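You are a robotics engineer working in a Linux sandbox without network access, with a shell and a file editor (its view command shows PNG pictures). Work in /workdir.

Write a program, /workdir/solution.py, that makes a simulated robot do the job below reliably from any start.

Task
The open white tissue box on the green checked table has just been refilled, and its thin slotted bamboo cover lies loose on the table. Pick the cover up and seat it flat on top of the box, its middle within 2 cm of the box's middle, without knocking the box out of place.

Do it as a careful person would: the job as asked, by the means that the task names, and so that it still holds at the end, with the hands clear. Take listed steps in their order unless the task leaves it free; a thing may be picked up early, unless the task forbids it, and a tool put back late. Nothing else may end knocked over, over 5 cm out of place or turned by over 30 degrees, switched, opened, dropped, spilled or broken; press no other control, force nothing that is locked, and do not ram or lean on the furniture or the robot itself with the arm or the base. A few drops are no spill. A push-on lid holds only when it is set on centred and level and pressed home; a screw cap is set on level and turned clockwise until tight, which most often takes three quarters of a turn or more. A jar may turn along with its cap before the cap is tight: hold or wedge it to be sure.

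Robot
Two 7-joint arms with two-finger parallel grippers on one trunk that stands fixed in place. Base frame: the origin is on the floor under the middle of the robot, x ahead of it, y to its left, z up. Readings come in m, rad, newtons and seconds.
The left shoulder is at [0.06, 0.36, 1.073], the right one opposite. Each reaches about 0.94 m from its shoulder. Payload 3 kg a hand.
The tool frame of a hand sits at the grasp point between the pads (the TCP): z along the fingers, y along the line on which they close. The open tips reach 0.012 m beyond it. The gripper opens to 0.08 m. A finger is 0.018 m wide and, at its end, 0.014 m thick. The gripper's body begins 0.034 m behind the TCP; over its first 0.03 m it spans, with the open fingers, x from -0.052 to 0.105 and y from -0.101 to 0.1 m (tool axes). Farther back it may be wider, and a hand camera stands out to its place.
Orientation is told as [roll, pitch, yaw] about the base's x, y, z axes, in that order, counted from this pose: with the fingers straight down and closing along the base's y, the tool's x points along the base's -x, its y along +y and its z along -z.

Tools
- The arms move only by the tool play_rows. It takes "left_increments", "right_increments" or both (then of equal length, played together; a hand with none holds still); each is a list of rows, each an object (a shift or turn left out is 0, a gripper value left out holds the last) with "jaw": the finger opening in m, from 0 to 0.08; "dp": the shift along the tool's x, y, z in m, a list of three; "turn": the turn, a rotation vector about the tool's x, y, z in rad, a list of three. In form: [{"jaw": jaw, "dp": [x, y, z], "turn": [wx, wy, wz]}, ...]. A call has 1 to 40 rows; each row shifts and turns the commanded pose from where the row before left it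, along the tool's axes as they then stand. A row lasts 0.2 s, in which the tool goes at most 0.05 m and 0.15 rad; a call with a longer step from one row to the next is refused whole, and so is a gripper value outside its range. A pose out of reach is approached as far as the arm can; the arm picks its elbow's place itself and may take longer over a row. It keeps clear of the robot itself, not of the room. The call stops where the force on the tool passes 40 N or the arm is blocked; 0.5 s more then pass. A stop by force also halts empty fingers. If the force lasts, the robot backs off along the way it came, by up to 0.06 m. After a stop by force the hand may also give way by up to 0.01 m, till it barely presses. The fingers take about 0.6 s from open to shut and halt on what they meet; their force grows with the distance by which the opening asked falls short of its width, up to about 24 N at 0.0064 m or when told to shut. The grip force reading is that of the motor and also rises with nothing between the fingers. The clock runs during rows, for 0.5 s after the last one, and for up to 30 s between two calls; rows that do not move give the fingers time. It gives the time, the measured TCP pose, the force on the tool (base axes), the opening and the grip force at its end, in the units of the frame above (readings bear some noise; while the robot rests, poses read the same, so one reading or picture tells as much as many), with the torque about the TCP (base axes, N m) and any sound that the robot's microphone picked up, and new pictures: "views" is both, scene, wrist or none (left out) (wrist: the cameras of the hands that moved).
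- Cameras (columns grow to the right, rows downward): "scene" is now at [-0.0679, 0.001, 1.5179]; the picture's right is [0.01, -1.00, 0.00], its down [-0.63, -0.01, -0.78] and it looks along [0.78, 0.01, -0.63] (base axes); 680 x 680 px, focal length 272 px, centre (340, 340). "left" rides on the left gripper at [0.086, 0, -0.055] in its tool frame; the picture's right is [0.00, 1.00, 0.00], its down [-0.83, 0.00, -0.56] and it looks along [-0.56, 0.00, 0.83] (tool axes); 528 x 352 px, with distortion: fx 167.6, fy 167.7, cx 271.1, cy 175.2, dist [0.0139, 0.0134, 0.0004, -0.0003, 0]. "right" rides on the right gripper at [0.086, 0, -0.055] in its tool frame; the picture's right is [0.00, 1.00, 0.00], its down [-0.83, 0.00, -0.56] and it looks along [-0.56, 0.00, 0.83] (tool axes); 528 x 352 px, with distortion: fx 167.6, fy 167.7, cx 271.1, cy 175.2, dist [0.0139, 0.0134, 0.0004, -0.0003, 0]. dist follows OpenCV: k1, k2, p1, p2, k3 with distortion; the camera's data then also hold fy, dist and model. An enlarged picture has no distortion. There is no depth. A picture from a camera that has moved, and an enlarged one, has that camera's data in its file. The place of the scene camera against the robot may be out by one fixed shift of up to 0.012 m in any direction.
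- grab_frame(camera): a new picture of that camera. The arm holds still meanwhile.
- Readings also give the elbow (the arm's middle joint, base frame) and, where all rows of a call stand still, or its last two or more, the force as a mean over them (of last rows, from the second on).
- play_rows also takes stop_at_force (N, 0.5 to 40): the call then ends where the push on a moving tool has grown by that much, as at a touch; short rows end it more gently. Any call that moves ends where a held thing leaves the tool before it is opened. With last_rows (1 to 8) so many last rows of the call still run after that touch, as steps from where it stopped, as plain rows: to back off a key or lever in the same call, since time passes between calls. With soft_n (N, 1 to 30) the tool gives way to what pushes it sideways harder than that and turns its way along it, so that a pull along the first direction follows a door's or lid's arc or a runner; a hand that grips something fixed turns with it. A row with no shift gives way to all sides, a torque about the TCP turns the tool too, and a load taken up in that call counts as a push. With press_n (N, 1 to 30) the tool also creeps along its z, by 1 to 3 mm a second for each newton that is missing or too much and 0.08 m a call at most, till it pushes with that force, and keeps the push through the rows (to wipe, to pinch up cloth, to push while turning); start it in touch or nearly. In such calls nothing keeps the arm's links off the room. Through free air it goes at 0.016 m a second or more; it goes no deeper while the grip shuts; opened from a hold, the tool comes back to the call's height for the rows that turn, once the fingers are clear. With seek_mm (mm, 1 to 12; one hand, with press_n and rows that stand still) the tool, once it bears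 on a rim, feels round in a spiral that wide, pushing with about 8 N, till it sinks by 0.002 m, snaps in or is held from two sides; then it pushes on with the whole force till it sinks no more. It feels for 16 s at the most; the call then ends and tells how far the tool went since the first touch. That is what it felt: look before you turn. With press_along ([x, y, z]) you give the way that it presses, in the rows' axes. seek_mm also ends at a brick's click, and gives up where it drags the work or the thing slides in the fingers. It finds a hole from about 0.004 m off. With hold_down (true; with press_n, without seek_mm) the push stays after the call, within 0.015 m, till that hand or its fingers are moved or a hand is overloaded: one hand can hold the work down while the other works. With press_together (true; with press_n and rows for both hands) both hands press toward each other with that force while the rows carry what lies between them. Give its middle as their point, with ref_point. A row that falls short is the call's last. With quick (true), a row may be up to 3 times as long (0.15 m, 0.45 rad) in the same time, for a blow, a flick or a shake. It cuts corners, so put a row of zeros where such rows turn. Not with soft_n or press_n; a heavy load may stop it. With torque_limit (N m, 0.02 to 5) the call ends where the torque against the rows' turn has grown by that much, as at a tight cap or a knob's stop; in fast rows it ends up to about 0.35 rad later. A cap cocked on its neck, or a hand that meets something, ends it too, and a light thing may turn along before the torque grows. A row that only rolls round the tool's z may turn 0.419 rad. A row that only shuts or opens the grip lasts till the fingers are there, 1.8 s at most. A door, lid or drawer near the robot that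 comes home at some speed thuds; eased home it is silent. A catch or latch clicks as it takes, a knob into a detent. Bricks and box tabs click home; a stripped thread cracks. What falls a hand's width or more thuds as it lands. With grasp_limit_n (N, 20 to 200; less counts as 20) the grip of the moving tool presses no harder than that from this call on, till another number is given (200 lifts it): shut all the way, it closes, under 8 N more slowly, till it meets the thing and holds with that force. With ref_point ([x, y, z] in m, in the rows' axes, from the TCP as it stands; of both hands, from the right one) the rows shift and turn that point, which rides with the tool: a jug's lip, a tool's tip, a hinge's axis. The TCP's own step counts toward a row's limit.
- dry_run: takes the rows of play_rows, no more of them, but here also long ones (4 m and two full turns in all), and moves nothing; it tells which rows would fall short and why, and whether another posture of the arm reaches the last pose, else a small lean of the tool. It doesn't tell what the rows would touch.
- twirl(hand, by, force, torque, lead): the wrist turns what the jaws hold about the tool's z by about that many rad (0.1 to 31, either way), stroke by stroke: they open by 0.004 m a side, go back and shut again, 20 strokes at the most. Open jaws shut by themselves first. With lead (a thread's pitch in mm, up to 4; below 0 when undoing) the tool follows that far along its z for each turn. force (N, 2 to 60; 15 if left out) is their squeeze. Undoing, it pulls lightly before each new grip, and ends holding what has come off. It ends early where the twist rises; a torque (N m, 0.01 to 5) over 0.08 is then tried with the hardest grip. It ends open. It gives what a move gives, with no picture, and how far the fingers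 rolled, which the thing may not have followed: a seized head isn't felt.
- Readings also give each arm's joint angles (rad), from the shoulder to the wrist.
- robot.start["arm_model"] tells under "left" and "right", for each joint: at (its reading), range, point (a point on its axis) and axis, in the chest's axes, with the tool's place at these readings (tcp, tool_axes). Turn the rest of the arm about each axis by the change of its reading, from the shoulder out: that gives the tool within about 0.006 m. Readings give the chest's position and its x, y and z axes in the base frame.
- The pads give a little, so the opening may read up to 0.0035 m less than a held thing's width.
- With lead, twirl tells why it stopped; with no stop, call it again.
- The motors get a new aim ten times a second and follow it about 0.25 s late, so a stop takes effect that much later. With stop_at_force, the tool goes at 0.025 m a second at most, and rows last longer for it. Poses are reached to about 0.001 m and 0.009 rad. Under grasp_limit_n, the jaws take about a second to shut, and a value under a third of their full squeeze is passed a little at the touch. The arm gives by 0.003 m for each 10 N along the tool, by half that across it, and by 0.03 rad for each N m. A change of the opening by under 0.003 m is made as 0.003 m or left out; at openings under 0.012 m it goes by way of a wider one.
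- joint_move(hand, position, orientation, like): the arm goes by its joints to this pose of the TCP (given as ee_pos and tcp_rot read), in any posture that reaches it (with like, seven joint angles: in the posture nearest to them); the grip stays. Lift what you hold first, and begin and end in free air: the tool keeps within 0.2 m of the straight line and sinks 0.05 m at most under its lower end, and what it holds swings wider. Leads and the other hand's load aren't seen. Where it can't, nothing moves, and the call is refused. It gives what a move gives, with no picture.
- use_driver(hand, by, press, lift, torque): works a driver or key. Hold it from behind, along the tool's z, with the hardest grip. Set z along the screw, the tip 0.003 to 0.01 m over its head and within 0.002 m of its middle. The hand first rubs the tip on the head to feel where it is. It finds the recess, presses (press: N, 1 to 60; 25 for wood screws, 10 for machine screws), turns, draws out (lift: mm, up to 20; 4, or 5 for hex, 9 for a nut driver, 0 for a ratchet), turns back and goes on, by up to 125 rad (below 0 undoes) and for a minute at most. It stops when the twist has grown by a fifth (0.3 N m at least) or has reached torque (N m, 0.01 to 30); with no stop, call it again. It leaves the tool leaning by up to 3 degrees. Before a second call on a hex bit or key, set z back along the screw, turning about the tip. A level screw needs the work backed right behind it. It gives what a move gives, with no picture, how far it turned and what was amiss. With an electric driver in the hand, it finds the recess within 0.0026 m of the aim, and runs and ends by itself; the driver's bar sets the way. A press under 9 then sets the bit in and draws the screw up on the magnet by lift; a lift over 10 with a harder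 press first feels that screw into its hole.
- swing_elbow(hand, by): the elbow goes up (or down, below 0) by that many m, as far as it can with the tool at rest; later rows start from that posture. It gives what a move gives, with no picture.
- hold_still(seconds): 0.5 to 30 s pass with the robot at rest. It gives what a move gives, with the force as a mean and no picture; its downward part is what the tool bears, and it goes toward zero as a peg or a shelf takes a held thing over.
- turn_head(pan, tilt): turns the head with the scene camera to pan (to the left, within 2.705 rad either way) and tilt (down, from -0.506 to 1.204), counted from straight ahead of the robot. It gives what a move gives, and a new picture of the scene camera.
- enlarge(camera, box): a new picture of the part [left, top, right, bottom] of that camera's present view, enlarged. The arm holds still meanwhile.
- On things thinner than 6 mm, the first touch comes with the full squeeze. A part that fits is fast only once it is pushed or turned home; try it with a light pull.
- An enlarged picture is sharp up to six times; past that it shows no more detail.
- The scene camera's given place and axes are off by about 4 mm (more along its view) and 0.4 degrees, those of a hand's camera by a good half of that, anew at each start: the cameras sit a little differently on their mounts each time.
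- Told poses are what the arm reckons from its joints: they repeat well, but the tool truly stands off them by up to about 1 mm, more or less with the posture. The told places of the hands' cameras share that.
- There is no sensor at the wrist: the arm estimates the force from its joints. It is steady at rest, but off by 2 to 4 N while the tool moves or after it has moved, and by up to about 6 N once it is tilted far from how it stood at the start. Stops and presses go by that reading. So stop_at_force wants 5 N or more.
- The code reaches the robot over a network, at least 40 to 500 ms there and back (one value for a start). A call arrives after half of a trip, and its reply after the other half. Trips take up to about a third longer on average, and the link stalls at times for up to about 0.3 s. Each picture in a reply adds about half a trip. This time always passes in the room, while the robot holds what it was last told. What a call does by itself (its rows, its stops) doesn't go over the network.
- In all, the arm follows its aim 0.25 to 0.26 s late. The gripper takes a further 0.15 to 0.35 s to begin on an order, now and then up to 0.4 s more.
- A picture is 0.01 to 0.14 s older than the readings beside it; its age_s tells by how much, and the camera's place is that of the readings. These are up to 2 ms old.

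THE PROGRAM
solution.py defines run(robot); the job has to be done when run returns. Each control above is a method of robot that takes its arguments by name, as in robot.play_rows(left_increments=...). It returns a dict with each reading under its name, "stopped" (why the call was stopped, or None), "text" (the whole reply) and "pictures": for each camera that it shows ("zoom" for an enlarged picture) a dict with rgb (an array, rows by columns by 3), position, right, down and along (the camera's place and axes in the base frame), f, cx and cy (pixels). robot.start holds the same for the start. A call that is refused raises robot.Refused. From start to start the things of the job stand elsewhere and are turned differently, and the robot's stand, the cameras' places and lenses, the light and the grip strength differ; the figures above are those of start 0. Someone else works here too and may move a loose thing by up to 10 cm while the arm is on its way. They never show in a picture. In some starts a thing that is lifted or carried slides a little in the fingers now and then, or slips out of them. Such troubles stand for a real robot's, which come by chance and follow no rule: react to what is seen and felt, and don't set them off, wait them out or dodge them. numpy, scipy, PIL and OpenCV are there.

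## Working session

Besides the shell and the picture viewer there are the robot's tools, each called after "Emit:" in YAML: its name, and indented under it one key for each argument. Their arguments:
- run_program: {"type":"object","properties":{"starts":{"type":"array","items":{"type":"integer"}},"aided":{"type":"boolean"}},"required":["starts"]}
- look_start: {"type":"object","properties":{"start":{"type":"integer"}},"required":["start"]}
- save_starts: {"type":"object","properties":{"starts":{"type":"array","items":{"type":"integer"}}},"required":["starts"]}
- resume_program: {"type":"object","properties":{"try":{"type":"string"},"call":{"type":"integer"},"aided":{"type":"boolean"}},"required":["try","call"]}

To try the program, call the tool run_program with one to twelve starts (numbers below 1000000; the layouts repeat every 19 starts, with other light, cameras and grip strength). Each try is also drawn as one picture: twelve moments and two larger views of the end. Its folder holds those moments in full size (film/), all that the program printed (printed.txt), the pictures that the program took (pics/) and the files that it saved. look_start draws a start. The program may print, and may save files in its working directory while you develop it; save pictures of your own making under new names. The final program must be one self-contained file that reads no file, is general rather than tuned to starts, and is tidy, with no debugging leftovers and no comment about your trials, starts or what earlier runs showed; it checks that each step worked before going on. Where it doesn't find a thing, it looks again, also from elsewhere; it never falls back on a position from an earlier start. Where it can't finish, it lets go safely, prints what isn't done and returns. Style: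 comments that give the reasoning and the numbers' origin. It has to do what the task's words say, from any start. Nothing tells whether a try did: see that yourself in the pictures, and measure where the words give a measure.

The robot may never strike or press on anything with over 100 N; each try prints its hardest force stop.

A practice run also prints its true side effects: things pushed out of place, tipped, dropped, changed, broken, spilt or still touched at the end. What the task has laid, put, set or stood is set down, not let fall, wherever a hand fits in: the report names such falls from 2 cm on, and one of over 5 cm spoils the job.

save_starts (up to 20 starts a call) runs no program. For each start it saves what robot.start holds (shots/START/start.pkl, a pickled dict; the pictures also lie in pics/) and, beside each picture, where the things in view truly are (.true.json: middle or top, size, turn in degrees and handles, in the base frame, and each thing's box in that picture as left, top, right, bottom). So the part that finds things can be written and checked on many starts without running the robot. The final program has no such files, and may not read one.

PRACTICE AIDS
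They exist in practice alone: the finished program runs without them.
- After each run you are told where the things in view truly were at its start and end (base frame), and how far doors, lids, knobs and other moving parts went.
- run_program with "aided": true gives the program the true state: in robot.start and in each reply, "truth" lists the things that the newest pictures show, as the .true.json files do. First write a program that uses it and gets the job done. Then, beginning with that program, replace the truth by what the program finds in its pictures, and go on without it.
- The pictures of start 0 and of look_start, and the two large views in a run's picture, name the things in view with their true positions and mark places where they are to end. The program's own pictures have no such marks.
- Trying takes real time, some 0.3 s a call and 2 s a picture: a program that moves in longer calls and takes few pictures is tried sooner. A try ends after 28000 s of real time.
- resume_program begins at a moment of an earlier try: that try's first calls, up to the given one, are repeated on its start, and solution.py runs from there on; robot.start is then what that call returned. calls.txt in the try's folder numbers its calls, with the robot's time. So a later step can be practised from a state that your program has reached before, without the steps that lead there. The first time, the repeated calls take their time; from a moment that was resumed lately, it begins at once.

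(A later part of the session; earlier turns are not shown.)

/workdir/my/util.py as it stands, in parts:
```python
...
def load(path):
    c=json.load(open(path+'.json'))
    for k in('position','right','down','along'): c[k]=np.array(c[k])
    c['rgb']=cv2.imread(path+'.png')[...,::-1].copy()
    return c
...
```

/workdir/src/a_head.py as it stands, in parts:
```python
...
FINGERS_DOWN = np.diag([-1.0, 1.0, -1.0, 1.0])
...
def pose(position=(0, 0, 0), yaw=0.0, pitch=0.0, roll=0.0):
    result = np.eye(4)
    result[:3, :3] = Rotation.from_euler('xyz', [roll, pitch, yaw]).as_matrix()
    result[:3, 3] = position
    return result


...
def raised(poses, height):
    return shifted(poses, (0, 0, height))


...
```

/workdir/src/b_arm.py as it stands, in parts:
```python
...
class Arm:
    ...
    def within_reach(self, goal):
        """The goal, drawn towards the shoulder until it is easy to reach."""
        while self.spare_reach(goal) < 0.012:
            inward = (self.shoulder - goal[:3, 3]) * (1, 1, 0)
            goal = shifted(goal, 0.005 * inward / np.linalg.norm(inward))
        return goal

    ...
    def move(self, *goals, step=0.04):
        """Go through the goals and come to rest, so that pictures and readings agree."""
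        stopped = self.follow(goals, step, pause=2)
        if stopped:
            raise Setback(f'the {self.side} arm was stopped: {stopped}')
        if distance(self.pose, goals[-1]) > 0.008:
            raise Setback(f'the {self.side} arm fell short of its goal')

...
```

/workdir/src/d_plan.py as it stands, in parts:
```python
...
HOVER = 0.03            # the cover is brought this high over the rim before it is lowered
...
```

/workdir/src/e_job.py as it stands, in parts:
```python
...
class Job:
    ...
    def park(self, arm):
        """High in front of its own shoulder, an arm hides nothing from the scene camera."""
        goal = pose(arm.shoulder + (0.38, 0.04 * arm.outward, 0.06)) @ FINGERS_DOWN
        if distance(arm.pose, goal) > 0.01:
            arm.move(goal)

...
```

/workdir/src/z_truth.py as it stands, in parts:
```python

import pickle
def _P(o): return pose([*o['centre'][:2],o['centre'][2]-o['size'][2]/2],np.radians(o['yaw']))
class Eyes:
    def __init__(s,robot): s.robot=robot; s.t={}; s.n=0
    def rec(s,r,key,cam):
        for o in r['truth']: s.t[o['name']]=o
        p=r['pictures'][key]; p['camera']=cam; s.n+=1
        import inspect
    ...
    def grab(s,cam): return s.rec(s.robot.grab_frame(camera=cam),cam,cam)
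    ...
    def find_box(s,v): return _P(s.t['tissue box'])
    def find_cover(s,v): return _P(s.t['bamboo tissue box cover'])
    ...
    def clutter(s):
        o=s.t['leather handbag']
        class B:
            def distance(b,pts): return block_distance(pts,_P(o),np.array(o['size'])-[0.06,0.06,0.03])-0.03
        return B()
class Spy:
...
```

Emit:
run_program:
  starts: [2,1,4]
  aided: true

```text
start 2: the program ran to its end; ended at 121 s after 87 calls; force stops 0; side effects: none; picture: runs/004_start2/film.png
truly, at the start (base frame, m): bamboo tissue box cover middle [0.646, 0.255, 0.754], turned -45.0 degrees; tissue box middle [0.923, -0.079, 0.812], turned -49.0 degrees; leather handbag middle [0.518, 0.489, 0.837], turned 52.0 degrees
truly, at the end (base frame, m): bamboo tissue box cover middle [0.923, -0.08, 0.879], turned -49.0 degrees; tissue box middle [0.923, -0.079, 0.812], turned -49.0 degrees; leather handbag middle [0.518, 0.489, 0.837], turned 52.0 degrees; used napkin middle [1.124, -0.269, 0.766], turned -106.0 degrees; wipe pack lid middle [1.086, 0.144, 0.797], turned to -0.0 degrees (shut 0.0, open 150.0); used napkin middle [1.207, -0.212, 0.76], turned -123.0 degrees; wet wipe pack middle [1.085, 0.145, 0.772], turned 31.0 degrees
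truly, parts that move: wipe pack lid turns from 0 (shut) to 150 (open) degrees: -0 at the start, -0 to -0 on the way, -0 at the end; menu cover turns from 0 (shut) to 175 (open) degrees: -0 at the start, -0 to -0 on the way, -0 at the end
9.0, 0)]
   19 survey right zoom [('cover', [0.654, 0.191, 0.754], -45.0, 0), ('e box', [0.923, -0.079, 0.812], -49.0, 0)]
   20 survey right right [('cover', [0.654, 0.191, 0.754], -45.0, 0), ('e box', [0.923, -0.079, 0.812], -49.0, 0)]
PLAN right 10.6 tip [-0.075  0.001] lean 20 off [-0.    -0.025]
   21 pick right right [('cover', [0.654, 0.191, 0.754], -45.0, 0), ('e box', [0.923, -0.079, 0.812], -49.0, 0)]
   22 pick right right [('cover', [0.654, 0.191, 0.754], -45.0, 0), ('e box', [0.923, -0.079, 0.812], -49.0, 0)]
touch True [0.0005 0.0004 0.0001]
opening 0.0492
   23 pick right right [('cover', [0.654, 0.19, 0.754], -45.0, 0), ('e box', [0.923, -0.079, 0.812], -49.0, 0)]
   24 check_grip right right [('cover', [0.654, 0.19, 0.774], -45.0, 1), ('e box', [0.923, -0.079, 0.812], -49.0, 0)]
   25 place scene scene [('cover', [0.654, 0.19, 0.964], -45.0, 1), ('e box', [0.923, -0.079, 0.812], -49.0, 0)]
   26 place scene scene [('cover', [0.906, -0.093, 0.901], -49.0, 2), ('e box', [0.923, -0.079, 0.812], -49.0, 0)]
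   27 place scene zoom [('cover', [0.906, -0.093, 0.901], -49.0, 2), ('e box', [0.923, -0.079, 0.812], -49.0, 0)]
   28 check_grip right right [('cover', [0.906, -0.093, 0.901], -49.0, 2), ('e box', [0.923, -0.079, 0.812], -49.0, 0)]
set down False [ 0.0006 -0.0002 -0.0021]
   29 place right right [('cover', [0.905, -0.096, 0.879], -49.0, 0), ('e box', [0.923, -0.079, 0.812], -49.0, 0)]
   30 place right right [('cover', [0.905, -0.096, 0.879], -49.0, 0), ('e box', [0.923, -0.079, 0.812], -49.0, 0)]
   31 survey scene scene [('cover', [0.905, -0.096, 0.879], -49.0, 0), ('e box', [0.923, -0.079, 0.812], -49.0, 0)]
   32 survey scene zoom [('cover', [0.905, -0.096, 0.879], -49.0, 0), ('e box', [0.923, -0.079, 0.812], -49.0, 0)]
   33 survey right right [('cover', [0.905, -0.096, 0.879], -49.0, 0), ('e box', [0.923, -0.079, 0.812], -49.0, 0)]
   34 survey right zoom [('cover', [0.905, -0.096, 0.879], -49.0, 0), ('e box', [0.923, -0.079, 0.812], -49.0, 0)]
   35 survey right right [('cover', [0.905, -0.096, 0.879], -49.0, 0), ('e box', [0.923, -0.079, 0.812], -49.0, 0)]
   36 slide right right [('cover', [0.905, -0.096, 0.879], -49.0, 0), ('e box', [0.923, -0.079, 0.812], -49.0, 0)]
   37 slide right right [('cover', [0.905, -0.096, 0.879], -49.0, 0), ('e box', [0.923, -0.079, 0.812], -49.0, 0)]
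slide False [ 0.0005  0.0006 -0.0001]
   38 slide right right [('cover', [0.923, -0.08, 0.879], -49.0, 0), ('e box', [0.923, -0.079, 0.812], -49.0, 0)]

start 1: the program ran to its end; ended at 67 s after 56 calls; force stops 0; side effects: none; picture: runs/004_start1/film.png
truly, at the start (base frame, m): bamboo tissue box cover middle [0.701, 0.296, 0.754], turned -45.0 degrees; tissue box middle [0.877, 0.034, 0.812], turned 40.0 degrees; leather handbag middle [0.554, 0.454, 0.837], turned 52.0 degrees; menu cover middle [0.802, 0.624, 0.774], turned to -0.0 degrees (shut 0.0, open 175.0); menu book middle [0.798, 0.622, 0.762], turned -60.0 degrees
truly, at the end (base frame, m): bamboo tissue box cover middle [0.874, 0.038, 0.879], turned -140.0 degrees; tissue box middle [0.877, 0.034, 0.812], turned 40.0 degrees
truly, parts that move: menu cover turns from 0 (shut) to 175 (open) degrees: -0 at the start, -0 to -0 on the way, -0 at the end; wipe pack lid turns from 0 (shut) to 150 (open) degrees: -0 at the start, -0 to -0 on the way, -0 at the end
 0.034, 0.812], 40.0, 0)]
Starting again: the cover is no longer where it was
   8 survey scene scene [('cover', [0.728, 0.203, 0.754], -45.0, 0), ('e box', [0.877, 0.034, 0.812], 40.0, 0)]
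   9 survey scene zoom [('cover', [0.728, 0.203, 0.754], -45.0, 0), ('e box', [0.877, 0.034, 0.812], 40.0, 0)]
   10 survey left left [('cover', [0.728, 0.203, 0.754], -45.0, 0), ('e box', [0.877, 0.034, 0.812], 40.0, 0)]
   11 survey left zoom [('cover', [0.728, 0.203, 0.754], -45.0, 0), ('e box', [0.877, 0.034, 0.812], 40.0, 0)]
   12 survey left left [('cover', [0.728, 0.203, 0.754], -45.0, 0), ('e box', [0.877, 0.034, 0.812], 40.0, 0)]
PLAN left 4.3 tip [ 0.03  -0.038] lean -20 off [-0.     0.005]
   13 pick left left [('cover', [0.728, 0.203, 0.754], -45.0, 0), ('e box', [0.877, 0.034, 0.812], 40.0, 0)]
   14 pick left left [('cover', [0.728, 0.203, 0.754], -45.0, 0), ('e box', [0.877, 0.034, 0.812], 40.0, 0)]
touch True [-0.     -0.0005  0.001 ]
opening 0.049
   15 pick left left [('cover', [0.728, 0.203, 0.754], -45.0, 0), ('e box', [0.877, 0.034, 0.812], 40.0, 0)]
   16 check_grip left left [('cover', [0.728, 0.203, 0.774], -45.0, 0), ('e box', [0.877, 0.034, 0.812], 40.0, 0)]
   17 place scene scene [('cover', [0.728, 0.203, 0.964], -45.0, 0), ('e box', [0.877, 0.034, 0.812], 40.0, 0)]
   18 place scene scene [('cover', [0.874, 0.038, 0.907], -140.0, 0), ('e box', [0.877, 0.034, 0.812], 40.0, 0)]
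   19 place scene zoom [('cover', [0.874, 0.038, 0.907], -140.0, 0), ('e box', [0.877, 0.034, 0.812], 40.0, 0)]
   20 check_grip left left [('cover', [0.874, 0.038, 0.907], -140.0, 0), ('e box', [0.877, 0.034, 0.812], 40.0, 0)]
set down True [-0.0001  0.0001 -0.0001]
   21 place left left [('cover', [0.874, 0.038, 0.879], -140.0, 0), ('e box', [0.877, 0.034, 0.812], 40.0, 0)]
   22 place left left [('cover', [0.874, 0.038, 0.879], -140.0, 0), ('e box', [0.877, 0.034, 0.812], 40.0, 0)]
   23 survey scene scene [('cover', [0.874, 0.038, 0.879], -140.0, 0), ('e box', [0.877, 0.034, 0.812], 40.0, 0)]
   24 survey scene zoom [('cover', [0.874, 0.038, 0.879], -140.0, 0), ('e box', [0.877, 0.034, 0.812], 40.0, 0)]
   25 survey left left [('cover', [0.874, 0.038, 0.879], -140.0, 0), ('e box', [0.877, 0.034, 0.812], 40.0, 0)]
   26 survey left zoom [('cover', [0.874, 0.038, 0.879], -140.0, 0), ('e box', [0.877, 0.034, 0.812], 40.0, 0)]
   27 survey left left [('cover', [0.874, 0.038, 0.879], -140.0, 0), ('e box', [0.877, 0.034, 0.812], 40.0, 0)]
The cover is seated on the box.

start 4: the program ran to its end; ended at 47 s after 41 calls; force stops 0; side effects: none; picture: runs/004_start4/film.png
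truly, at the start (base frame, m): bamboo tissue box cover middle [0.838, 0.226, 0.754], turned -45.0 degrees; tissue box middle [0.724, 0.122, 0.812], turned -36.0 degrees; leather handbag middle [0.518, 0.489, 0.837], turned 52.0 degrees; menu cover middle [0.766, 0.659, 0.774], turned to -0.0 degrees (shut 0.0, open 175.0); menu book middle [0.762, 0.657, 0.762], turned -60.0 degrees
truly, at the end (base frame, m): bamboo tissue box cover middle [0.724, 0.122, 0.879], turned -36.0 degrees; tissue box middle [0.724, 0.122, 0.812], turned -36.0 degrees
truly, parts that move: menu cover turns from 0 (shut) to 175 (open) degrees: -0 at the start, -0 to -0 on the way, -0 at the end; wipe pack lid turns from 0 (shut) to 150 (open) degrees: -0 at the start, -0 to -0 on the way, -0 at the end
   1 survey scene scene [('cover', [0.838, 0.226, 0.754], -45.0, 0), ('e box', [0.724, 0.122, 0.812], -36.0, 0)]
   2 survey scene zoom [('cover', [0.838, 0.226, 0.754], -45.0, 0), ('e box', [0.724, 0.122, 0.812], -36.0, 0)]
   3 survey left left [('cover', [0.838, 0.226, 0.754], -45.0, 0), ('e box', [0.724, 0.122, 0.812], -36.0, 0)]
   4 survey left zoom [('cover', [0.838, 0.226, 0.754], -45.0, 0), ('e box', [0.724, 0.122, 0.812], -36.0, 0)]
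   5 survey left left [('cover', [0.838, 0.226, 0.754], -45.0, 0), ('e box', [0.724, 0.122, 0.812], -36.0, 0)]
PLAN left 2.3 tip [-0.02   0.038] lean 5 off [0. 0.]
   6 pick left left [('cover', [0.838, 0.226, 0.754], -45.0, 0), ('e box', [0.724, 0.122, 0.812], -36.0, 0)]
   7 pick left left [('cover', [0.838, 0.226, 0.754], -45.0, 0), ('e box', [0.724, 0.122, 0.812], -36.0, 0)]
touch True [0.0002 0.0004 0.0002]
opening 0.0488
   8 pick left left [('cover', [0.838, 0.226, 0.754], -45.0, 0), ('e box', [0.724, 0.122, 0.812], -36.0, 0)]
   9 check_grip left left [('cover', [0.838, 0.226, 0.773], -45.0, 0), ('e box', [0.724, 0.122, 0.812], -36.0, 0)]
   10 place scene scene [('cover', [0.839, 0.226, 0.964], -45.0, 0), ('e box', [0.724, 0.122, 0.812], -36.0, 0)]
   11 place scene scene [('cover', [0.724, 0.122, 0.906], -36.0, 2), ('e box', [0.724, 0.122, 0.812], -36.0, 0)]
   12 place scene zoom [('cover', [0.724, 0.122, 0.906], -36.0, 2), ('e box', [0.724, 0.122, 0.812], -36.0, 0)]
   13 check_grip left left [('cover', [0.724, 0.122, 0.906], -36.0, 2), ('e box', [0.724, 0.122, 0.812], -36.0, 0)]
set down True [ 0.0002 -0.0002 -0.0006]
   14 place left left [('cover', [0.724, 0.122, 0.879], -36.0, 0), ('e box', [0.724, 0.122, 0.812], -36.0, 0)]
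   15 place left left [('cover', [0.724, 0.122, 0.879], -36.0, 0), ('e box', [0.724, 0.122, 0.812], -36.0, 0)]
   16 survey scene scene [('cover', [0.724, 0.122, 0.879], -36.0, 0), ('e box', [0.724, 0.122, 0.812], -36.0, 0)]
   17 survey scene zoom [('cover', [0.724, 0.122, 0.879], -36.0, 0), ('e box', [0.724, 0.122, 0.812], -36.0, 0)]
   18 survey left left [('cover', [0.724, 0.122, 0.879], -36.0, 0), ('e box', [0.724, 0.122, 0.812], -36.0, 0)]
   19 survey left zoom [('cover', [0.724, 0.122, 0.879], -36.0, 0), ('e box', [0.724, 0.122, 0.812], -36.0, 0)]
   20 survey left left [('cover', [0.724, 0.122, 0.879], -36.0, 0), ('e box', [0.724, 0.122, 0.812], -36.0, 0)]
The cover is seated on the box.
```

```bash
cd /workdir; for s in 1 2; do head -22 runs/004_start$s/printed.txt | cut -c1-130 | head -$((s==1?9:20)); done; head -24 runs/004_start2/calls.txt | tr '\n' ';'; ls runs/004_start2 | head -20 | tr '\n' ' '
```

```text
   1 survey scene scene [('cover', [0.701, 0.296, 0.754], -45.0, 0), ('e box', [0.877, 0.034, 0.812], 40.0, 0)]
   2 survey scene zoom [('cover', [0.701, 0.296, 0.754], -45.0, 0), ('e box', [0.877, 0.034, 0.812], 40.0, 0)]
   3 survey left left [('cover', [0.701, 0.296, 0.754], -45.0, 0), ('e box', [0.877, 0.034, 0.812], 40.0, 0)]
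   4 survey left zoom [('cover', [0.701, 0.296, 0.754], -45.0, 0), ('e box', [0.877, 0.034, 0.812], 40.0, 0)]
   5 survey left left [('cover', [0.701, 0.296, 0.754], -45.0, 0), ('e box', [0.877, 0.034, 0.812], 40.0, 0)]
PLAN left 3.3 tip [ 0.01  -0.038] lean -30 off [0. 0.]
   6 pick left left [('cover', [0.701, 0.296, 0.754], -45.0, 0), ('e box', [0.877, 0.034, 0.812], 40.0, 0)]
   7 pick left left [('cover', [0.728, 0.203, 0.754], -45.0, 0), ('e box', [0.877, 0.034, 0.812], 40.0, 0)]
Starting again: the cover is no longer where it was
   1 survey scene scene [('cover', [0.646, 0.255, 0.754], -45.0, 0), ('e box', [0.923, -0.079, 0.812], -49.0, 0)]
   2 survey scene zoom [('cover', [0.646, 0.255, 0.754], -45.0, 0), ('e box', [0.923, -0.079, 0.812], -49.0, 0)]
   3 survey left left [('cover', [0.646, 0.255, 0.754], -45.0, 0), ('e box', [0.923, -0.079, 0.812], -49.0, 0)]
   4 survey left zoom [('cover', [0.646, 0.255, 0.754], -45.0, 0), ('e box', [0.923, -0.079, 0.812], -49.0, 0)]
   5 survey left left [('cover', [0.646, 0.255, 0.754], -45.0, 0), ('e box', [0.923, -0.079, 0.812], -49.0, 0)]
PLAN left 17.2 tip [ 0.075 -0.002] lean -30 off [-0.07 -0.  ]
   6 pick left left [('cover', [0.646, 0.255, 0.754], -45.0, 0), ('e box', [0.923, -0.079, 0.812], -49.0, 0)]
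   7 pick left left [('cover', [0.654, 0.19, 0.754], -46.0, 0), ('e box', [0.923, -0.079, 0.812], -49.0, 0)]
Starting again: the cover is no longer where it was
   8 survey scene scene [('cover', [0.654, 0.19, 0.754], -46.0, 0), ('e box', [0.923, -0.079, 0.812], -49.0, 0)]
   9 survey scene zoom [('cover', [0.654, 0.19, 0.754], -46.0, 0), ('e box', [0.923, -0.079, 0.812], -49.0, 0)]
   10 survey left left [('cover', [0.654, 0.19, 0.754], -46.0, 0), ('e box', [0.923, -0.079, 0.812], -49.0, 0)]
   11 survey left zoom [('cover', [0.654, 0.19, 0.754], -46.0, 0), ('e box', [0.923, -0.079, 0.812], -49.0, 0)]
   12 survey left left [('cover', [0.654, 0.19, 0.754], -46.0, 0), ('e box', [0.923, -0.079, 0.812], -49.0, 0)]
PLAN right 10.5 tip [-0.075  0.001] lean 20 off [-0.    -0.025]
   13 pick right right [('cover', [0.654, 0.19, 0.754], -46.0, 0), ('e box', [0.923, -0.079, 0.812], -49.0, 0)]
   14 pick right right [('cover', [0.654, 0.19, 0.754], -46.0, 0), ('e box', [0.923, -0.079, 0.812], -49.0, 0)]
touch True [0.0003 0.0007 0.0003]
opening 0.0492
   15 pick right right [('cover', [0.654, 0.19, 0.754], -46.0, 0), ('e box', [0.923, -0.079, 0.812], -49.0, 0)]
1 1.8 s play_rows;2 4.5 s play_rows;3 4.6 s grab_frame;4 4.9 s enlarge;5 8.8 s play_rows;6 9.0 s grab_frame;7 9.2 s enlarge;8 11.9 s play_rows;9 12.1 s grab_frame;10 13.8 s play_rows;11 17.9 s play_rows;12 18.0 s grab_frame;13 19.9 s play_rows;14 20.1 s grab_frame;15 21.0 s play_rows;16 23.3 s play_rows;17 26.3 s play_rows;18 26.5 s grab_frame;19 26.7 s enlarge;20 30.6 s play_rows;21 30.8 s grab_frame;22 31.0 s enlarge;23 33.5 s play_rows;24 33.7 s grab_frame;calls.txt film film.png pics printed.txt solution.py v01.pkl v02.pkl v03.pkl v04.pkl v05.pkl v06.pkl v07.pkl v08.pkl v09.pkl v10.pkl v11.pkl v12.pkl v13.pkl v14.pkl 
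```

```bash
cd /workdir; python3 - <<'EOF'
s=open('src/z_truth.py').read()
s=s.replace("import pickle\n","import pickle\n_log=open('log.txt','w')\n_print=print\ndef print(*a):\n    _print(*a,file=_log,flush=True)\n    if str(a[0]).startswith(('Starting','STOP','BOX','The ','PLAN')): _print(*a)\n")
open('src/z_truth.py','w').write(s)
EOF
cat src/a_head.py src/b_arm.py src/d_plan.py src/e_job.py src/z_truth.py > solution.py
```

```text
(no output)
```

Emit:
run_program:
  starts: [3,7,8,11,12,14,16,18,19,21]
  aided: true

```text
start 3: the program ran to its end; ended at 48 s after 41 calls; force stops 0; side effects: none; picture: runs/005_start3/film.png
truly, at the start (base frame, m): bamboo tissue box cover middle [0.633, 0.285, 0.754], turned -45.0 degrees; tissue box middle [0.846, 0.025, 0.812], turned -45.0 degrees; leather handbag middle [0.483, 0.524, 0.837], turned 52.0 degrees
truly, at the end (base frame, m): bamboo tissue box cover middle [0.846, 0.025, 0.879], turned -45.0 degrees; tissue box middle [0.846, 0.025, 0.812], turned -45.0 degrees; wipe pack lid middle [1.033, 0.197, 0.797], turned to -0.0 degrees (shut 0.0, open 150.0); wet wipe pack middle [1.033, 0.197, 0.772], turned 31.0 degrees
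truly, parts that move: wipe pack lid turns from 0 (shut) to 150 (open) degrees: -0 at the start, -0 to -0 on the way, -0 at the end
PLAN left 0.8 tip [ 0.    -0.038] lean 15 off [0. 0.]
The cover is seated on the box.

start 7: the program ran to its end; ended at 50 s after 41 calls; force stops 0; side effects: none; picture: runs/005_start7/film.png
truly, at the start (base frame, m): bamboo tissue box cover middle [0.846, 0.212, 0.754], turned -45.0 degrees; tissue box middle [0.747, 0.089, 0.812], turned 144.0 degrees; leather handbag middle [0.483, 0.525, 0.837], turned 52.0 degrees
truly, at the end (base frame, m): bamboo tissue box cover middle [0.748, 0.089, 0.879], turned -36.0 degrees; tissue box middle [0.747, 0.089, 0.812], turned 144.0 degrees; wipe pack lid middle [1.044, 0.103, 0.797], turned to -0.0 degrees (shut 0.0, open 150.0)
truly, parts that move: wipe pack lid turns from 0 (shut) to 150 (open) degrees: -0 at the start, -0 to -0 on the way, -0 at the end
PLAN left 1.2 tip [-0.01   0.038] lean 10 off [0. 0.]
The cover is seated on the box.

start 8: the program ran to its end; ended at 104 s after 62 calls; force stops 0; side effects: none; picture: runs/005_start8/film.png
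truly, at the start (base frame, m): bamboo tissue box cover middle [0.691, 0.271, 0.754], turned -45.0 degrees; tissue box middle [0.801, 0.024, 0.812], turned -45.0 degrees; leather handbag middle [0.483, 0.525, 0.837], turned 52.0 degrees
truly, at the end (base frame, m): bamboo tissue box cover middle [0.801, 0.024, 0.879], turned -45.0 degrees; tissue box middle [0.801, 0.024, 0.812], turned -45.0 degrees; wipe pack lid middle [1.038, 0.097, 0.797], turned to -0.0 degrees (shut 0.0, open 150.0); wet wipe pack middle [1.037, 0.097, 0.772], turned 31.0 degrees
truly, parts that move: wipe pack lid turns from 0 (shut) to 150 (open) degrees: -0 at the start, -0 to -0 on the way, -0 at the end
PLAN left 0.2 tip [ 0.    -0.038] lean 5 off [0. 0.]
STOPPED stopped in row 5 (left hand): the held thing left the tool; the commanded pose is now the measured one
Starting again: the left arm was stopped: stopped in row 5 (left hand): the held thing left the tool; the commanded pose is now the measured one
PLAN left 0.2 tip [ 0.    -0.038] lean 5 off [0. 0.]
The cover is seated on the box.

start 11: the program ran to its end; ended at 110 s after 81 calls; force stops 0; side effects: none; picture: runs/005_start11/film.png
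truly, at the start (base frame, m): bamboo tissue box cover middle [0.894, 0.201, 0.754], turned -45.0 degrees; tissue box middle [0.839, -0.01, 0.812], turned -45.0 degrees; leather handbag middle [0.518, 0.489, 0.837], turned 52.0 degrees
truly, at the end (base frame, m): bamboo tissue box cover middle [0.84, -0.01, 0.879], turned -45.0 degrees; tissue box middle [0.839, -0.01, 0.812], turned -45.0 degrees; wipe pack lid middle [1.076, 0.064, 0.797], turned to -0.0 degrees (shut 0.0, open 150.0)
truly, parts that move: wipe pack lid turns from 0 (shut) to 150 (open) degrees: -0 at the start, -0 to -0 on the way, -0 at the end; menu cover turns from 0 (shut) to 175 (open) degrees: -0 at the start, -0 to -0 on the way, -0 at the end
PLAN left 2.8 tip [-0.075  0.   ] lean 5 off [0. 0.]
Starting again: the cover is no longer where it was
PLAN left 0.9 tip [-0.01  -0.038] lean 15 off [0. 0.]
STOPPED stopped in row 5 (left hand): the held thing left the tool; the commanded pose is now the measured one
Starting again: the left arm was stopped: stopped in row 5 (left hand): the held thing left the tool; the commanded pose is now the measured one
PLAN left 3.3 tip [-0.075  0.   ] lean 0 off [0. 0.]
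The cover is seated on the box.

start 12: the program ran to its end; ended at 59 s after 41 calls; force stops 0; side effects: none; picture: runs/005_start12/film.png
truly, at the start (base frame, m): bamboo tissue box cover middle [0.681, 0.162, 0.754], turned -45.0 degrees; tissue box middle [0.886, 0.066, 0.812], turned 51.0 degrees; leather handbag middle [0.554, 0.454, 0.837], turned 52.0 degrees
truly, at the end (base frame, m): bamboo tissue box cover middle [0.887, 0.066, 0.879], turned 51.0 degrees; tissue box middle [0.886, 0.066, 0.812], turned 51.0 degrees
truly, parts that move: menu cover turns from 0 (shut) to 175 (open) degrees: -0 at the start, -0 to -0 on the way, -0 at the end; wipe pack lid turns from 0 (shut) to 150 (open) degrees: -0 at the start, -0 to -0 on the way, -0 at the end
PLAN left 5.9 tip [0.075 0.001] lean 20 off [0. 0.]
The cover is seated on the box.

start 14: the program ran to its end; ended at 77 s after 64 calls; force stops 0; side effects: none; picture: runs/005_start14/film.png
truly, at the start (base frame, m): bamboo tissue box cover middle [0.766, 0.291, 0.754], turned -45.0 degrees; tissue box middle [0.88, -0.007, 0.812], turned 5.0 degrees; leather handbag middle [0.483, 0.525, 0.837], turned 52.0 degrees
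truly, at the end (base frame, m): bamboo tissue box cover middle [0.881, -0.007, 0.879], turned 5.0 degrees; tissue box middle [0.88, -0.008, 0.812], turned 5.0 degrees; wipe pack lid middle [1.035, 0.196, 0.797], turned to -0.0 degrees (shut 0.0, open 150.0)
truly, parts that move: wipe pack lid turns from 0 (shut) to 150 (open) degrees: -0 at the start, -0 to -0 on the way, -0 at the end; menu cover turns from 0 (shut) to 175 (open) degrees: -0 at the start, -0 to -0 on the way, -0 at the end
PLAN left 2.6 tip [-0.03   0.038] lean 20 off [0. 0.]
STOPPED stopped in row 10 (left hand): the held thing left the tool; the commanded pose is now the measured one
Starting again: the left arm was stopped: stopped in row 10 (left hand): the held thing left the tool; the commanded pose is now the measured one
PLAN left 2.6 tip [-0.03   0.038] lean 20 off [0. 0.]
The cover is seated on the box.

start 16: the program ran to its end; ended at 50 s after 41 calls; force stops 0; side effects: none; picture: runs/005_start16/film.png
truly, at the start (base frame, m): bamboo tissue box cover middle [0.697, 0.27, 0.754], turned -45.0 degrees; tissue box middle [0.878, 0.094, 0.812], turned 36.0 degrees; leather handbag middle [0.554, 0.454, 0.837], turned 52.0 degrees
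truly, at the end (base frame, m): bamboo tissue box cover middle [0.879, 0.094, 0.879], turned -144.0 degrees; tissue box middle [0.878, 0.094, 0.812], turned 36.0 degrees
truly, parts that move: menu cover turns from 0 (shut) to 175 (open) degrees: -0 at the start, -0 to -0 on the way, -0 at the end; wipe pack lid turns from 0 (shut) to 150 (open) degrees: -0 at the start, -0 to -0 on the way, -0 at the end
PLAN left 1.5 tip [ 0.01  -0.038] lean -15 off [0. 0.]
The cover is seated on the box.

start 18: the program ran to its end; ended at 54 s after 41 calls; force stops 0; side effects: none; picture: runs/005_start18/film.png
truly, at the start (base frame, m): bamboo tissue box cover middle [0.714, 0.19, 0.754], turned -45.0 degrees; tissue box middle [0.868, -0.051, 0.812], turned -45.0 degrees; leather handbag middle [0.554, 0.454, 0.837], turned 52.0 degrees
truly, at the end (base frame, m): bamboo tissue box cover middle [0.866, -0.048, 0.879], turned 135.0 degrees; tissue box middle [0.868, -0.051, 0.812], turned -45.0 degrees
truly, parts that move: wipe pack lid turns from 0 (shut) to 150 (open) degrees: -0 at the start, -0 to -0 on the way, -0 at the end; menu cover turns from 0 (shut) to 175 (open) degrees: -0 at the start, -0 to -0 on the way, -0 at the end
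PLAN left 3.9 tip [0.03  0.038] lean -20 off [-0.005 -0.   ]
The cover is seated on the box.

start 19: the program ran to its end; ended at 68 s after 41 calls; force stops 0; side effects: none; picture: runs/005_start19/film.png
truly, at the start (base frame, m): bamboo tissue box cover middle [0.604, 0.25, 0.754], turned -45.0 degrees; tissue box middle [0.865, 0.031, 0.812], turned -50.0 degrees; leather handbag middle [0.518, 0.489, 0.837], turned 52.0 degrees
truly, at the end (base frame, m): bamboo tissue box cover middle [0.865, 0.031, 0.879], turned 130.0 degrees; tissue box middle [0.865, 0.031, 0.812], turned -50.0 degrees; wipe pack lid middle [1.063, 0.167, 0.797], turned to -0.0 degrees (shut 0.0, open 150.0)
truly, parts that move: wipe pack lid turns from 0 (shut) to 150 (open) degrees: -0 at the start, -0 to -0 on the way, -0 at the end; menu cover turns from 0 (shut) to 175 (open) degrees: -0 at the start, -0 to -0 on the way, -0 at the end
PLAN left 2.7 tip [-0.02  -0.038] lean 20 off [0. 0.]
The cover is seated on the box.

start 21: the program ran to its end; ended at 166 s after 94 calls; force stops 0; side effects: none; picture: runs/005_start21/film.png
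truly, at the start (base frame, m): bamboo tissue box cover middle [0.645, 0.256, 0.754], turned -45.0 degrees; tissue box middle [0.924, -0.079, 0.812], turned -49.0 degrees; leather handbag middle [0.518, 0.489, 0.837], turned 52.0 degrees
truly, at the end (base frame, m): bamboo tissue box cover middle [0.906, -0.095, 0.879], turned -49.0 degrees; tissue box middle [0.924, -0.079, 0.812], turned -49.0 degrees; leather handbag middle [0.518, 0.489, 0.837], turned 52.0 degrees; wipe pack lid middle [1.086, 0.145, 0.797], turned to -0.0 degrees (shut 0.0, open 150.0); wet wipe pack middle [1.085, 0.145, 0.772], turned 31.0 degrees; used napkin middle [1.124, -0.269, 0.766], turned -106.0 degrees
truly, parts that move: wipe pack lid turns from 0 (shut) to 150 (open) degrees: -0 at the start, -0 to -0 on the way, -0 at the end; menu cover turns from 0 (shut) to 175 (open) degrees: -0 at the start, -0 to -0 on the way, -0 at the end
PLAN left 17.3 tip [ 0.075 -0.002] lean -30 off [-0.07 -0.  ]
Starting again: the cover is no longer where it was
PLAN right 11.2 tip [-0.075  0.001] lean 20 off [-0.    -0.025]
STOPPED stopped in row 7 (right hand): the held thing left the tool; the commanded pose is now the measured one
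Starting again: the right arm was stopped: stopped in row 7 (right hand): the held thing left the tool; the commanded pose is now the measured one
PLAN right 10.3 tip [-0.075  0.001] lean 20 off [-0.    -0.025]
STOPPED stopped in row 5 (right hand): the held thing left the tool; the commanded pose is now the measured one
Starting again: the right arm was stopped: stopped in row 5 (right hand): the held thing left the tool; the commanded pose is now the measured one
PLAN right 10.3 tip [-0.075  0.001] lean 20 off [-0.    -0.025]
```

```bash
cd /workdir; for s in 8 11 14 21; do echo == $s; grep -B3 -A2 STOPPED runs/005_start$s/log.txt | cut -c1-75 | grep -v Starting; done; grep -h "check_grip\|set down" runs/005_start*/log.txt | cut -c1-75 | awk '{print $NF,$(NF-1),$(NF-2),$(NF-3), $2}' | head -0; grep -h "set down" runs/005_start*/log.txt
```

```text
== 8
touch True [0.0005 0.0004 0.0002]
opening 0.0488
   8 pick left left [('cover', [0.69, 0.271, 0.754], -45.0, 0), ('e box', [
STOPPED stopped in row 5 (left hand): the held thing left the tool; the com
   9 survey scene scene [('cover', [0.69, 0.271, 0.754], -45.0, 0), ('e box
== 11
   15 pick left left [('cover', [0.851, 0.24, 0.754], -45.0, 0), ('e box', 
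   16 check_grip left left [('cover', [0.85, 0.24, 0.774], -45.0, 0), ('e b
   17 place scene scene [('cover', [0.85, 0.241, 0.964], -45.0, 0), ('e box
STOPPED stopped in row 5 (left hand): the held thing left the tool; the com
   18 survey scene scene [('cover', [0.848, 0.163, 0.754], -45.0, 0), ('e b
== 14
opening 0.049
   8 pick left left [('cover', [0.766, 0.292, 0.754], -45.0, 0), ('e box', 
   9 check_grip left left [('cover', [0.767, 0.292, 0.775], -45.0, 0), ('e 
STOPPED stopped in row 10 (left hand): the held thing left the tool; the co
   10 survey scene scene [('cover', [0.77, 0.292, 0.754], -45.0, 0), ('e bo
== 21
opening 0.0493
   15 pick right right [('cover', [0.659, 0.205, 0.754], -45.0, 0), ('e box
   16 check_grip right right [('cover', [0.659, 0.205, 0.774], -45.0, 0), (
STOPPED stopped in row 7 (right hand): the held thing left the tool; the co
   17 survey scene scene [('cover', [0.682, 0.176, 0.754], -48.0, 0), ('e b
--
touch True [ 0.0005  0.0007 -0.0001]
opening 0.0493
   24 pick right right [('cover', [0.682, 0.176, 0.754], -48.0, 0), ('e box
STOPPED stopped in row 5 (right hand): the held thing left the tool; the co
   25 survey scene scene [('cover', [0.682, 0.175, 0.754], -48.0, 0), ('e b
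set down True [ 0.0004  0.0001 -0.0012]
set down False [ 0.     -0.0002 -0.0054]
set down True [ 0.0003 -0.0008 -0.001 ]
set down True [ 0.0011 -0.      0.0005]
set down True [ 0.0012 -0.0004 -0.0021]
set down True [ 0.0002 -0.0002 -0.0002]
set down True [ 0.0007  0.0003 -0.0022]
set down True [0.0008 0.0003 0.001 ]
set down True [ 0.0007 -0.0002 -0.0003]
set down True [ 0.0001 -0.0003  0.0014]
```

```bash
cd /workdir; cat > my/inhand.py <<'EOF'
import glob,pickle,sys
exec(open('src/a_head.py').read())
np.set_printoptions(precision=1,suppress=True)
for d in sorted(glob.glob('runs/00[45]_start*/')):
    out=[];base=None
    for f in sorted(glob.glob(d+'v*.pkl')):
        v=pickle.load(open(f,'rb')); r=v['read']
        for s in('left','right'):
            if 0.044<r[s+'_width']<0.054 and v['kind']!='zoom':
                c=[o for o in v['truth'] if 'bamboo' in o['name']]
                if not c: continue
                c=c[0]; a=r[s+'_tcp_rot']; T=pose(r[s+'_ee_pos'],a[2],a[1],a[0])@FINGERS_DOWN
                l=(np.array(c['centre'])-T[:3,3])@T[:3,:3]*1000
                if v['who']=='pick': base=l; out.append('| F%.0f'%r[s+'_grip_force'])
                else: out.append(f"{(l-base).round().astype(int)}t{c['tilt']}")
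    print(d[5:-1],*out)
EOF
python3 my/inhand.py
```

```text
004_start1 | F34 [0 0 0]t0 [0 0 0]t0 [-1  0  0]t0 [-1  0  0]t0 [-1  1  0]t0
004_start2 | F41 | F41 [0 0 0]t1 [0 0 0]t1 [1 0 7]t2 [1 0 7]t2 [1 0 5]t0
004_start4 | F44 [0 0 0]t0 [0 0 0]t0 [0 0 2]t2 [0 0 2]t2 [0 0 1]t0
005_start11 | F33 [0 0 0]t0 [0 0 0]t0 | F33 [0 0 0]t0 [1 1 0]t0 [0 1 5]t1 [0 0 5]t1 [1 0 4]t0
005_start12 | F23 [0 0 0]t0 [0 0 0]t0 [ 3  0 10]t6 [2 0 9]t6 [0 1 5]t0
005_start14 | F20 [-1  0  0]t0 | F20 [0 0 0]t0 [-1 -1  0]t0 [ 0 -2  1]t2 [ 0 -2  1]t2 [-1 -1  0]t0
005_start16 | F41 [0 0 0]t0 [0 0 0]t0 [0 0 0]t0 [0 0 0]t0 [0 0 0]t0
005_start18 | F43 [-1  0  0]t0 [ 0  0 -1]t0 [-1  0  2]t4 [-1  0  2]t4 [-1  0  0]t0
005_start19 | F32 [0 0 0]t0 [0 0 1]t0 [0 0 1]t0 [0 0 1]t0 [0 0 0]t0
005_start21 | F32 [ 0 -1  0]t0 | F32 | F32 [0 0 0]t0 [ 0 -1  1]t0 [1 0 5]t2 [1 0 5]t2 [0 0 3]t0
005_start3 | F40 [1 0 0]t1 [ 0  0 -1]t1 [2 1 6]t2 [2 1 6]t2 [2 0 5]t1
005_start7 | F25 [ 0 -1  0]t0 [-1 -1  0]t0 [ 0 -1  4]t3 [ 0 -1  4]t3 [ 0 -1  3]t0
005_start8 | F43 | F43 [0 1 0]t0 [ 0 -1  0]t0 [0 0 3]t1 [0 0 3]t1 [ 0 -1  3]t0
```

```bash
cd /workdir; cat > src/z_exp.py <<'EOF'

def rel(arm,r):
    c=[o for o in r['truth'] if 'bamboo' in o['name']][0]
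    l=(np.array(c['centre'])-arm.pose[:3,3])@arm.pose[:3,:3]*1000
    return f"t={r['time_s']} {l.round(1)} tilt {c['tilt']} z={c['centre'][2]} w={arm.opening} F={r[arm.side+'_grip_force']}"
class Job2(Job):
    def survey(self):
        for a in self.arms: self.park(a)
        self.eyes.grab('scene'); self.box=self.eyes.find_box(0); self.cover=self.eyes.find_cover(0); self.clutter=self.eyes.clutter()
    def place(self,grip,seat):
        arm=self.arm
        def say(t): _print(t,rel(arm,self.robot.last))
        say('shut')
        arm.move(raised(arm.pose, 0.02), step=0.01); say('lift')
        over = raised(seat @ grip, HOVER); height = over[2, 3] + 0.055
        arm.move(arm.within_reach(raised(arm.pose, height - arm.pose[2, 3])), step=0.025); say('high')
        path=arm.path([arm.within_reach(raised(over, 0.055)), over],0.0125)
        for i in range(3,len(path),4):
            arm.move(path[i],step=0.0125); say(f'seg {i}/{len(path)}')
        raise SystemError
def run(robot):
    try: Job2(Spy(robot)).run()
    except SystemError: pass
EOF
cat src/a_head.py src/b_arm.py src/d_plan.py src/e_job.py src/z_truth.py src/z_exp.py > solution.py
```

```text
(no output)
```

Emit:
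run_program:
  starts: [12,3,18]
  aided: true

```text
start 12: the program ran to its end; ended at 45 s after 24 calls; force stops 0; side effects: tissues1 cover is still touched; picture: runs/006_start12/film.png
truly, at the start (base frame, m): bamboo tissue box cover middle [0.681, 0.162, 0.754], turned -45.0 degrees; tissue box middle [0.886, 0.066, 0.812], turned 51.0 degrees; leather handbag middle [0.554, 0.454, 0.837], turned 52.0 degrees
truly, at the end (base frame, m): bamboo tissue box cover middle [0.887, 0.066, 0.937], turned 51.0 degrees; tissue box middle [0.886, 0.066, 0.812], turned 51.0 degrees; wipe pack lid middle [1.127, 0.045, 0.797], turned to -0.0 degrees (shut 0.0, open 150.0); wet wipe pack middle [1.127, 0.046, 0.772], turned 31.0 degrees
truly, parts that move: menu cover turns from 0 (shut) to 175 (open) degrees: -0 at the start, -0 to -0 on the way, -0 at the end; wipe pack lid turns from 0 (shut) to 150 (open) degrees: -0 at the start, -0 to -0 on the way, -0 at the end
PLAN left 5.9 tip [0.075 0.001] lean 20 off [0. 0.]
shut t=22.1 [ 1.7 73.9 11.7] tilt 0 z=0.754 w=0.0496 F=23.2
lift t=24.2 [ 1.6 74.8 11.3] tilt 0 z=0.774 w=0.0496 F=22.5
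high t=27.0 [ 1.9 75.  12.1] tilt 0 z=0.963 w=0.0496 F=22.9
seg 3/39 t=28.9 [ 3.1 75.8 14.6] tilt 2 z=0.96 w=0.0493 F=22.3
seg 7/39 t=31.1 [ 3.2 74.8 15.4] tilt 3 z=0.96 w=0.0493 F=22.3
seg 11/39 t=33.0 [ 2.5 75.2 15.3] tilt 3 z=0.96 w=0.0493 F=22.4
seg 15/39 t=35.2 [ 3.1 75.7 14.8] tilt 2 z=0.96 w=0.0493 F=22.5
seg 19/39 t=37.1 [ 3.1 75.6 15.2] tilt 3 z=0.96 w=0.0493 F=22.9
seg 23/39 t=39.2 [ 2.9 76.6 15.4] tilt 3 z=0.959 w=0.0493 F=22.1
seg 27/39 t=41.4 [ 2.  76.2 15.5] tilt 2 z=0.96 w=0.0493 F=22.3
seg 31/39 t=43.3 [ 2.8 75.9 15.8] tilt 2 z=0.96 w=0.0493 F=22.8
seg 35/39 t=45.1 [ 1.8 76.6 15.1] tilt 2 z=0.937 w=0.0493 F=22.7

start 3: the program ran to its end; ended at 36 s after 23 calls; force stops 0; side effects: tissues1 cover is still touched; picture: runs/006_start3/film.png
truly, at the start (base frame, m): bamboo tissue box cover middle [0.633, 0.285, 0.754], turned -45.0 degrees; tissue box middle [0.846, 0.025, 0.812], turned -45.0 degrees; leather handbag middle [0.483, 0.524, 0.837], turned 52.0 degrees
truly, at the end (base frame, m): bamboo tissue box cover middle [0.846, 0.025, 0.904], turned -45.0 degrees; tissue box middle [0.846, 0.025, 0.812], turned -45.0 degrees; wipe pack lid middle [1.033, 0.197, 0.797], turned to -0.0 degrees (shut 0.0, open 150.0); wet wipe pack middle [1.033, 0.197, 0.772], turned 31.0 degrees; used napkin middle [1.088, -0.234, 0.766], turned -106.0 degrees; used napkin middle [1.172, -0.176, 0.76], turned -123.0 degrees
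truly, parts that move: wipe pack lid turns from 0 (shut) to 150 (open) degrees: -0 at the start, -0 to -0 on the way, -0 at the end; menu cover turns from 0 (shut) to 175 (open) degrees: -0 at the start, -0 to -0 on the way, -0 at the end
PLAN left 0.8 tip [-0.01  -0.038] lean 15 off [0. 0.]
shut t=17.2 [-9.1 38.2 14.3] tilt 0 z=0.754 w=0.0487 F=39.7
lift t=18.8 [-9.1 38.2 14.1] tilt 0 z=0.774 w=0.0487 F=39.6
high t=21.4 [-8.9 37.3 14.1] tilt 0 z=0.963 w=0.0487 F=39.9
seg 3/32 t=23.1 [-8.8 38.  13.6] tilt 0 z=0.964 w=0.0487 F=40.4
seg 7/32 t=24.9 [-9.1 38.2 13.8] tilt 0 z=0.963 w=0.0487 F=40.0
seg 11/32 t=26.6 [-8.6 37.8 13.5] tilt 0 z=0.964 w=0.0487 F=39.8
seg 15/32 t=28.4 [-8.2 37.8 17.7] tilt 3 z=0.96 w=0.0484 F=38.8
seg 19/32 t=30.1 [-7.9 37.4 19.1] tilt 5 z=0.958 w=0.0484 F=38.8
seg 23/32 t=32.0 [-7.4 38.  18.7] tilt 5 z=0.959 w=0.0484 F=38.6
seg 27/32 t=33.8 [-7.6 37.9 18.7] tilt 5 z=0.948 w=0.0484 F=38.4
seg 31/32 t=35.5 [-7.5 38.  18.4] tilt 5 z=0.904 w=0.0484 F=38.3

start 18: the program ran to its end; ended at 34 s after 22 calls; force stops 0; side effects: tissues1 cover is still touched; picture: runs/006_start18/film.png
truly, at the start (base frame, m): bamboo tissue box cover middle [0.714, 0.19, 0.754], turned -45.0 degrees; tissue box middle [0.868, -0.051, 0.812], turned -45.0 degrees; leather handbag middle [0.554, 0.454, 0.837], turned 52.0 degrees
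truly, at the end (base frame, m): bamboo tissue box cover middle [0.865, -0.047, 0.906], turned -45.0 degrees; tissue box middle [0.868, -0.051, 0.812], turned -45.0 degrees; wipe pack lid middle [1.105, 0.022, 0.797], turned to -0.0 degrees (shut 0.0, open 150.0); wet wipe pack middle [1.104, 0.023, 0.772], turned 31.0 degrees
truly, parts that move: wipe pack lid turns from 0 (shut) to 150 (open) degrees: -0 at the start, -0 to -0 on the way, -0 at the end
PLAN left 3.6 tip [-0.03  -0.038] lean 20 off [-0.005 -0.   ]
shut t=17.3 [-28.7  37.6  22.4] tilt 0 z=0.754 w=0.0488 F=43.1
lift t=19.0 [-28.8  37.5  22.1] tilt 0 z=0.775 w=0.0488 F=43.0
high t=21.6 [-28.9  38.   23.1] tilt 0 z=0.963 w=0.0488 F=42.9
seg 3/28 t=23.3 [-28.7  37.2  23.1] tilt 0 z=0.963 w=0.0488 F=42.9
seg 7/28 t=25.1 [-28.3  37.4  22.4] tilt 0 z=0.963 w=0.0488 F=43.2
seg 11/28 t=26.9 [-27.9  37.5  24.5] tilt 3 z=0.961 w=0.0488 F=43.2
seg 15/28 t=28.7 [-27.7  37.2  24.4] tilt 3 z=0.962 w=0.0488 F=42.8
seg 19/28 t=30.4 [-27.2  37.6  24.4] tilt 3 z=0.961 w=0.0488 F=42.9
seg 23/28 t=32.2 [-28.   38.2  24.2] tilt 3 z=0.95 w=0.0488 F=43.0
seg 27/28 t=34.0 [-27.3  38.2  24.5] tilt 3 z=0.906 w=0.0488 F=42.8
```

```bash
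cd /workdir; cat > my/feat.py <<'EOF'
import glob,pickle,cv2,numpy as np
rows=[]
for d,n in [('005_start18',5),('005_start8',5),('004_start4',4),('005_start3',2),('005_start16',9),('005_start7',4)]:
    v=pickle.load(open(f'runs/{d}/v{n:02d}.pkl','rb')); im=cv2.resize(v['pic']['rgb'],(480,320),interpolation=cv2.INTER_AREA)
    L=np.log(cv2.GaussianBlur(im.astype(np.float32),(0,0),0.7)+20); r,g,b=cv2.split(L)
    f1=(r-g); f2=(g-b); f3=np.minimum(np.minimum(r,g),b)
    cm=lambda f,a,b: cv2.applyColorMap(np.clip((f-a)/(b-a)*255,0,255).astype(np.uint8),cv2.COLORMAP_TURBO)
    rows.append(np.hstack([im[...,::-1],cm(f1,-0.3,0.7),cm(f2,-0.2,0.8),cm(f3,3.6,5.6)]))
cv2.imwrite('my/a.png',np.vstack(rows))
EOF
python3 my/feat.py
```

```text
(no output)
```

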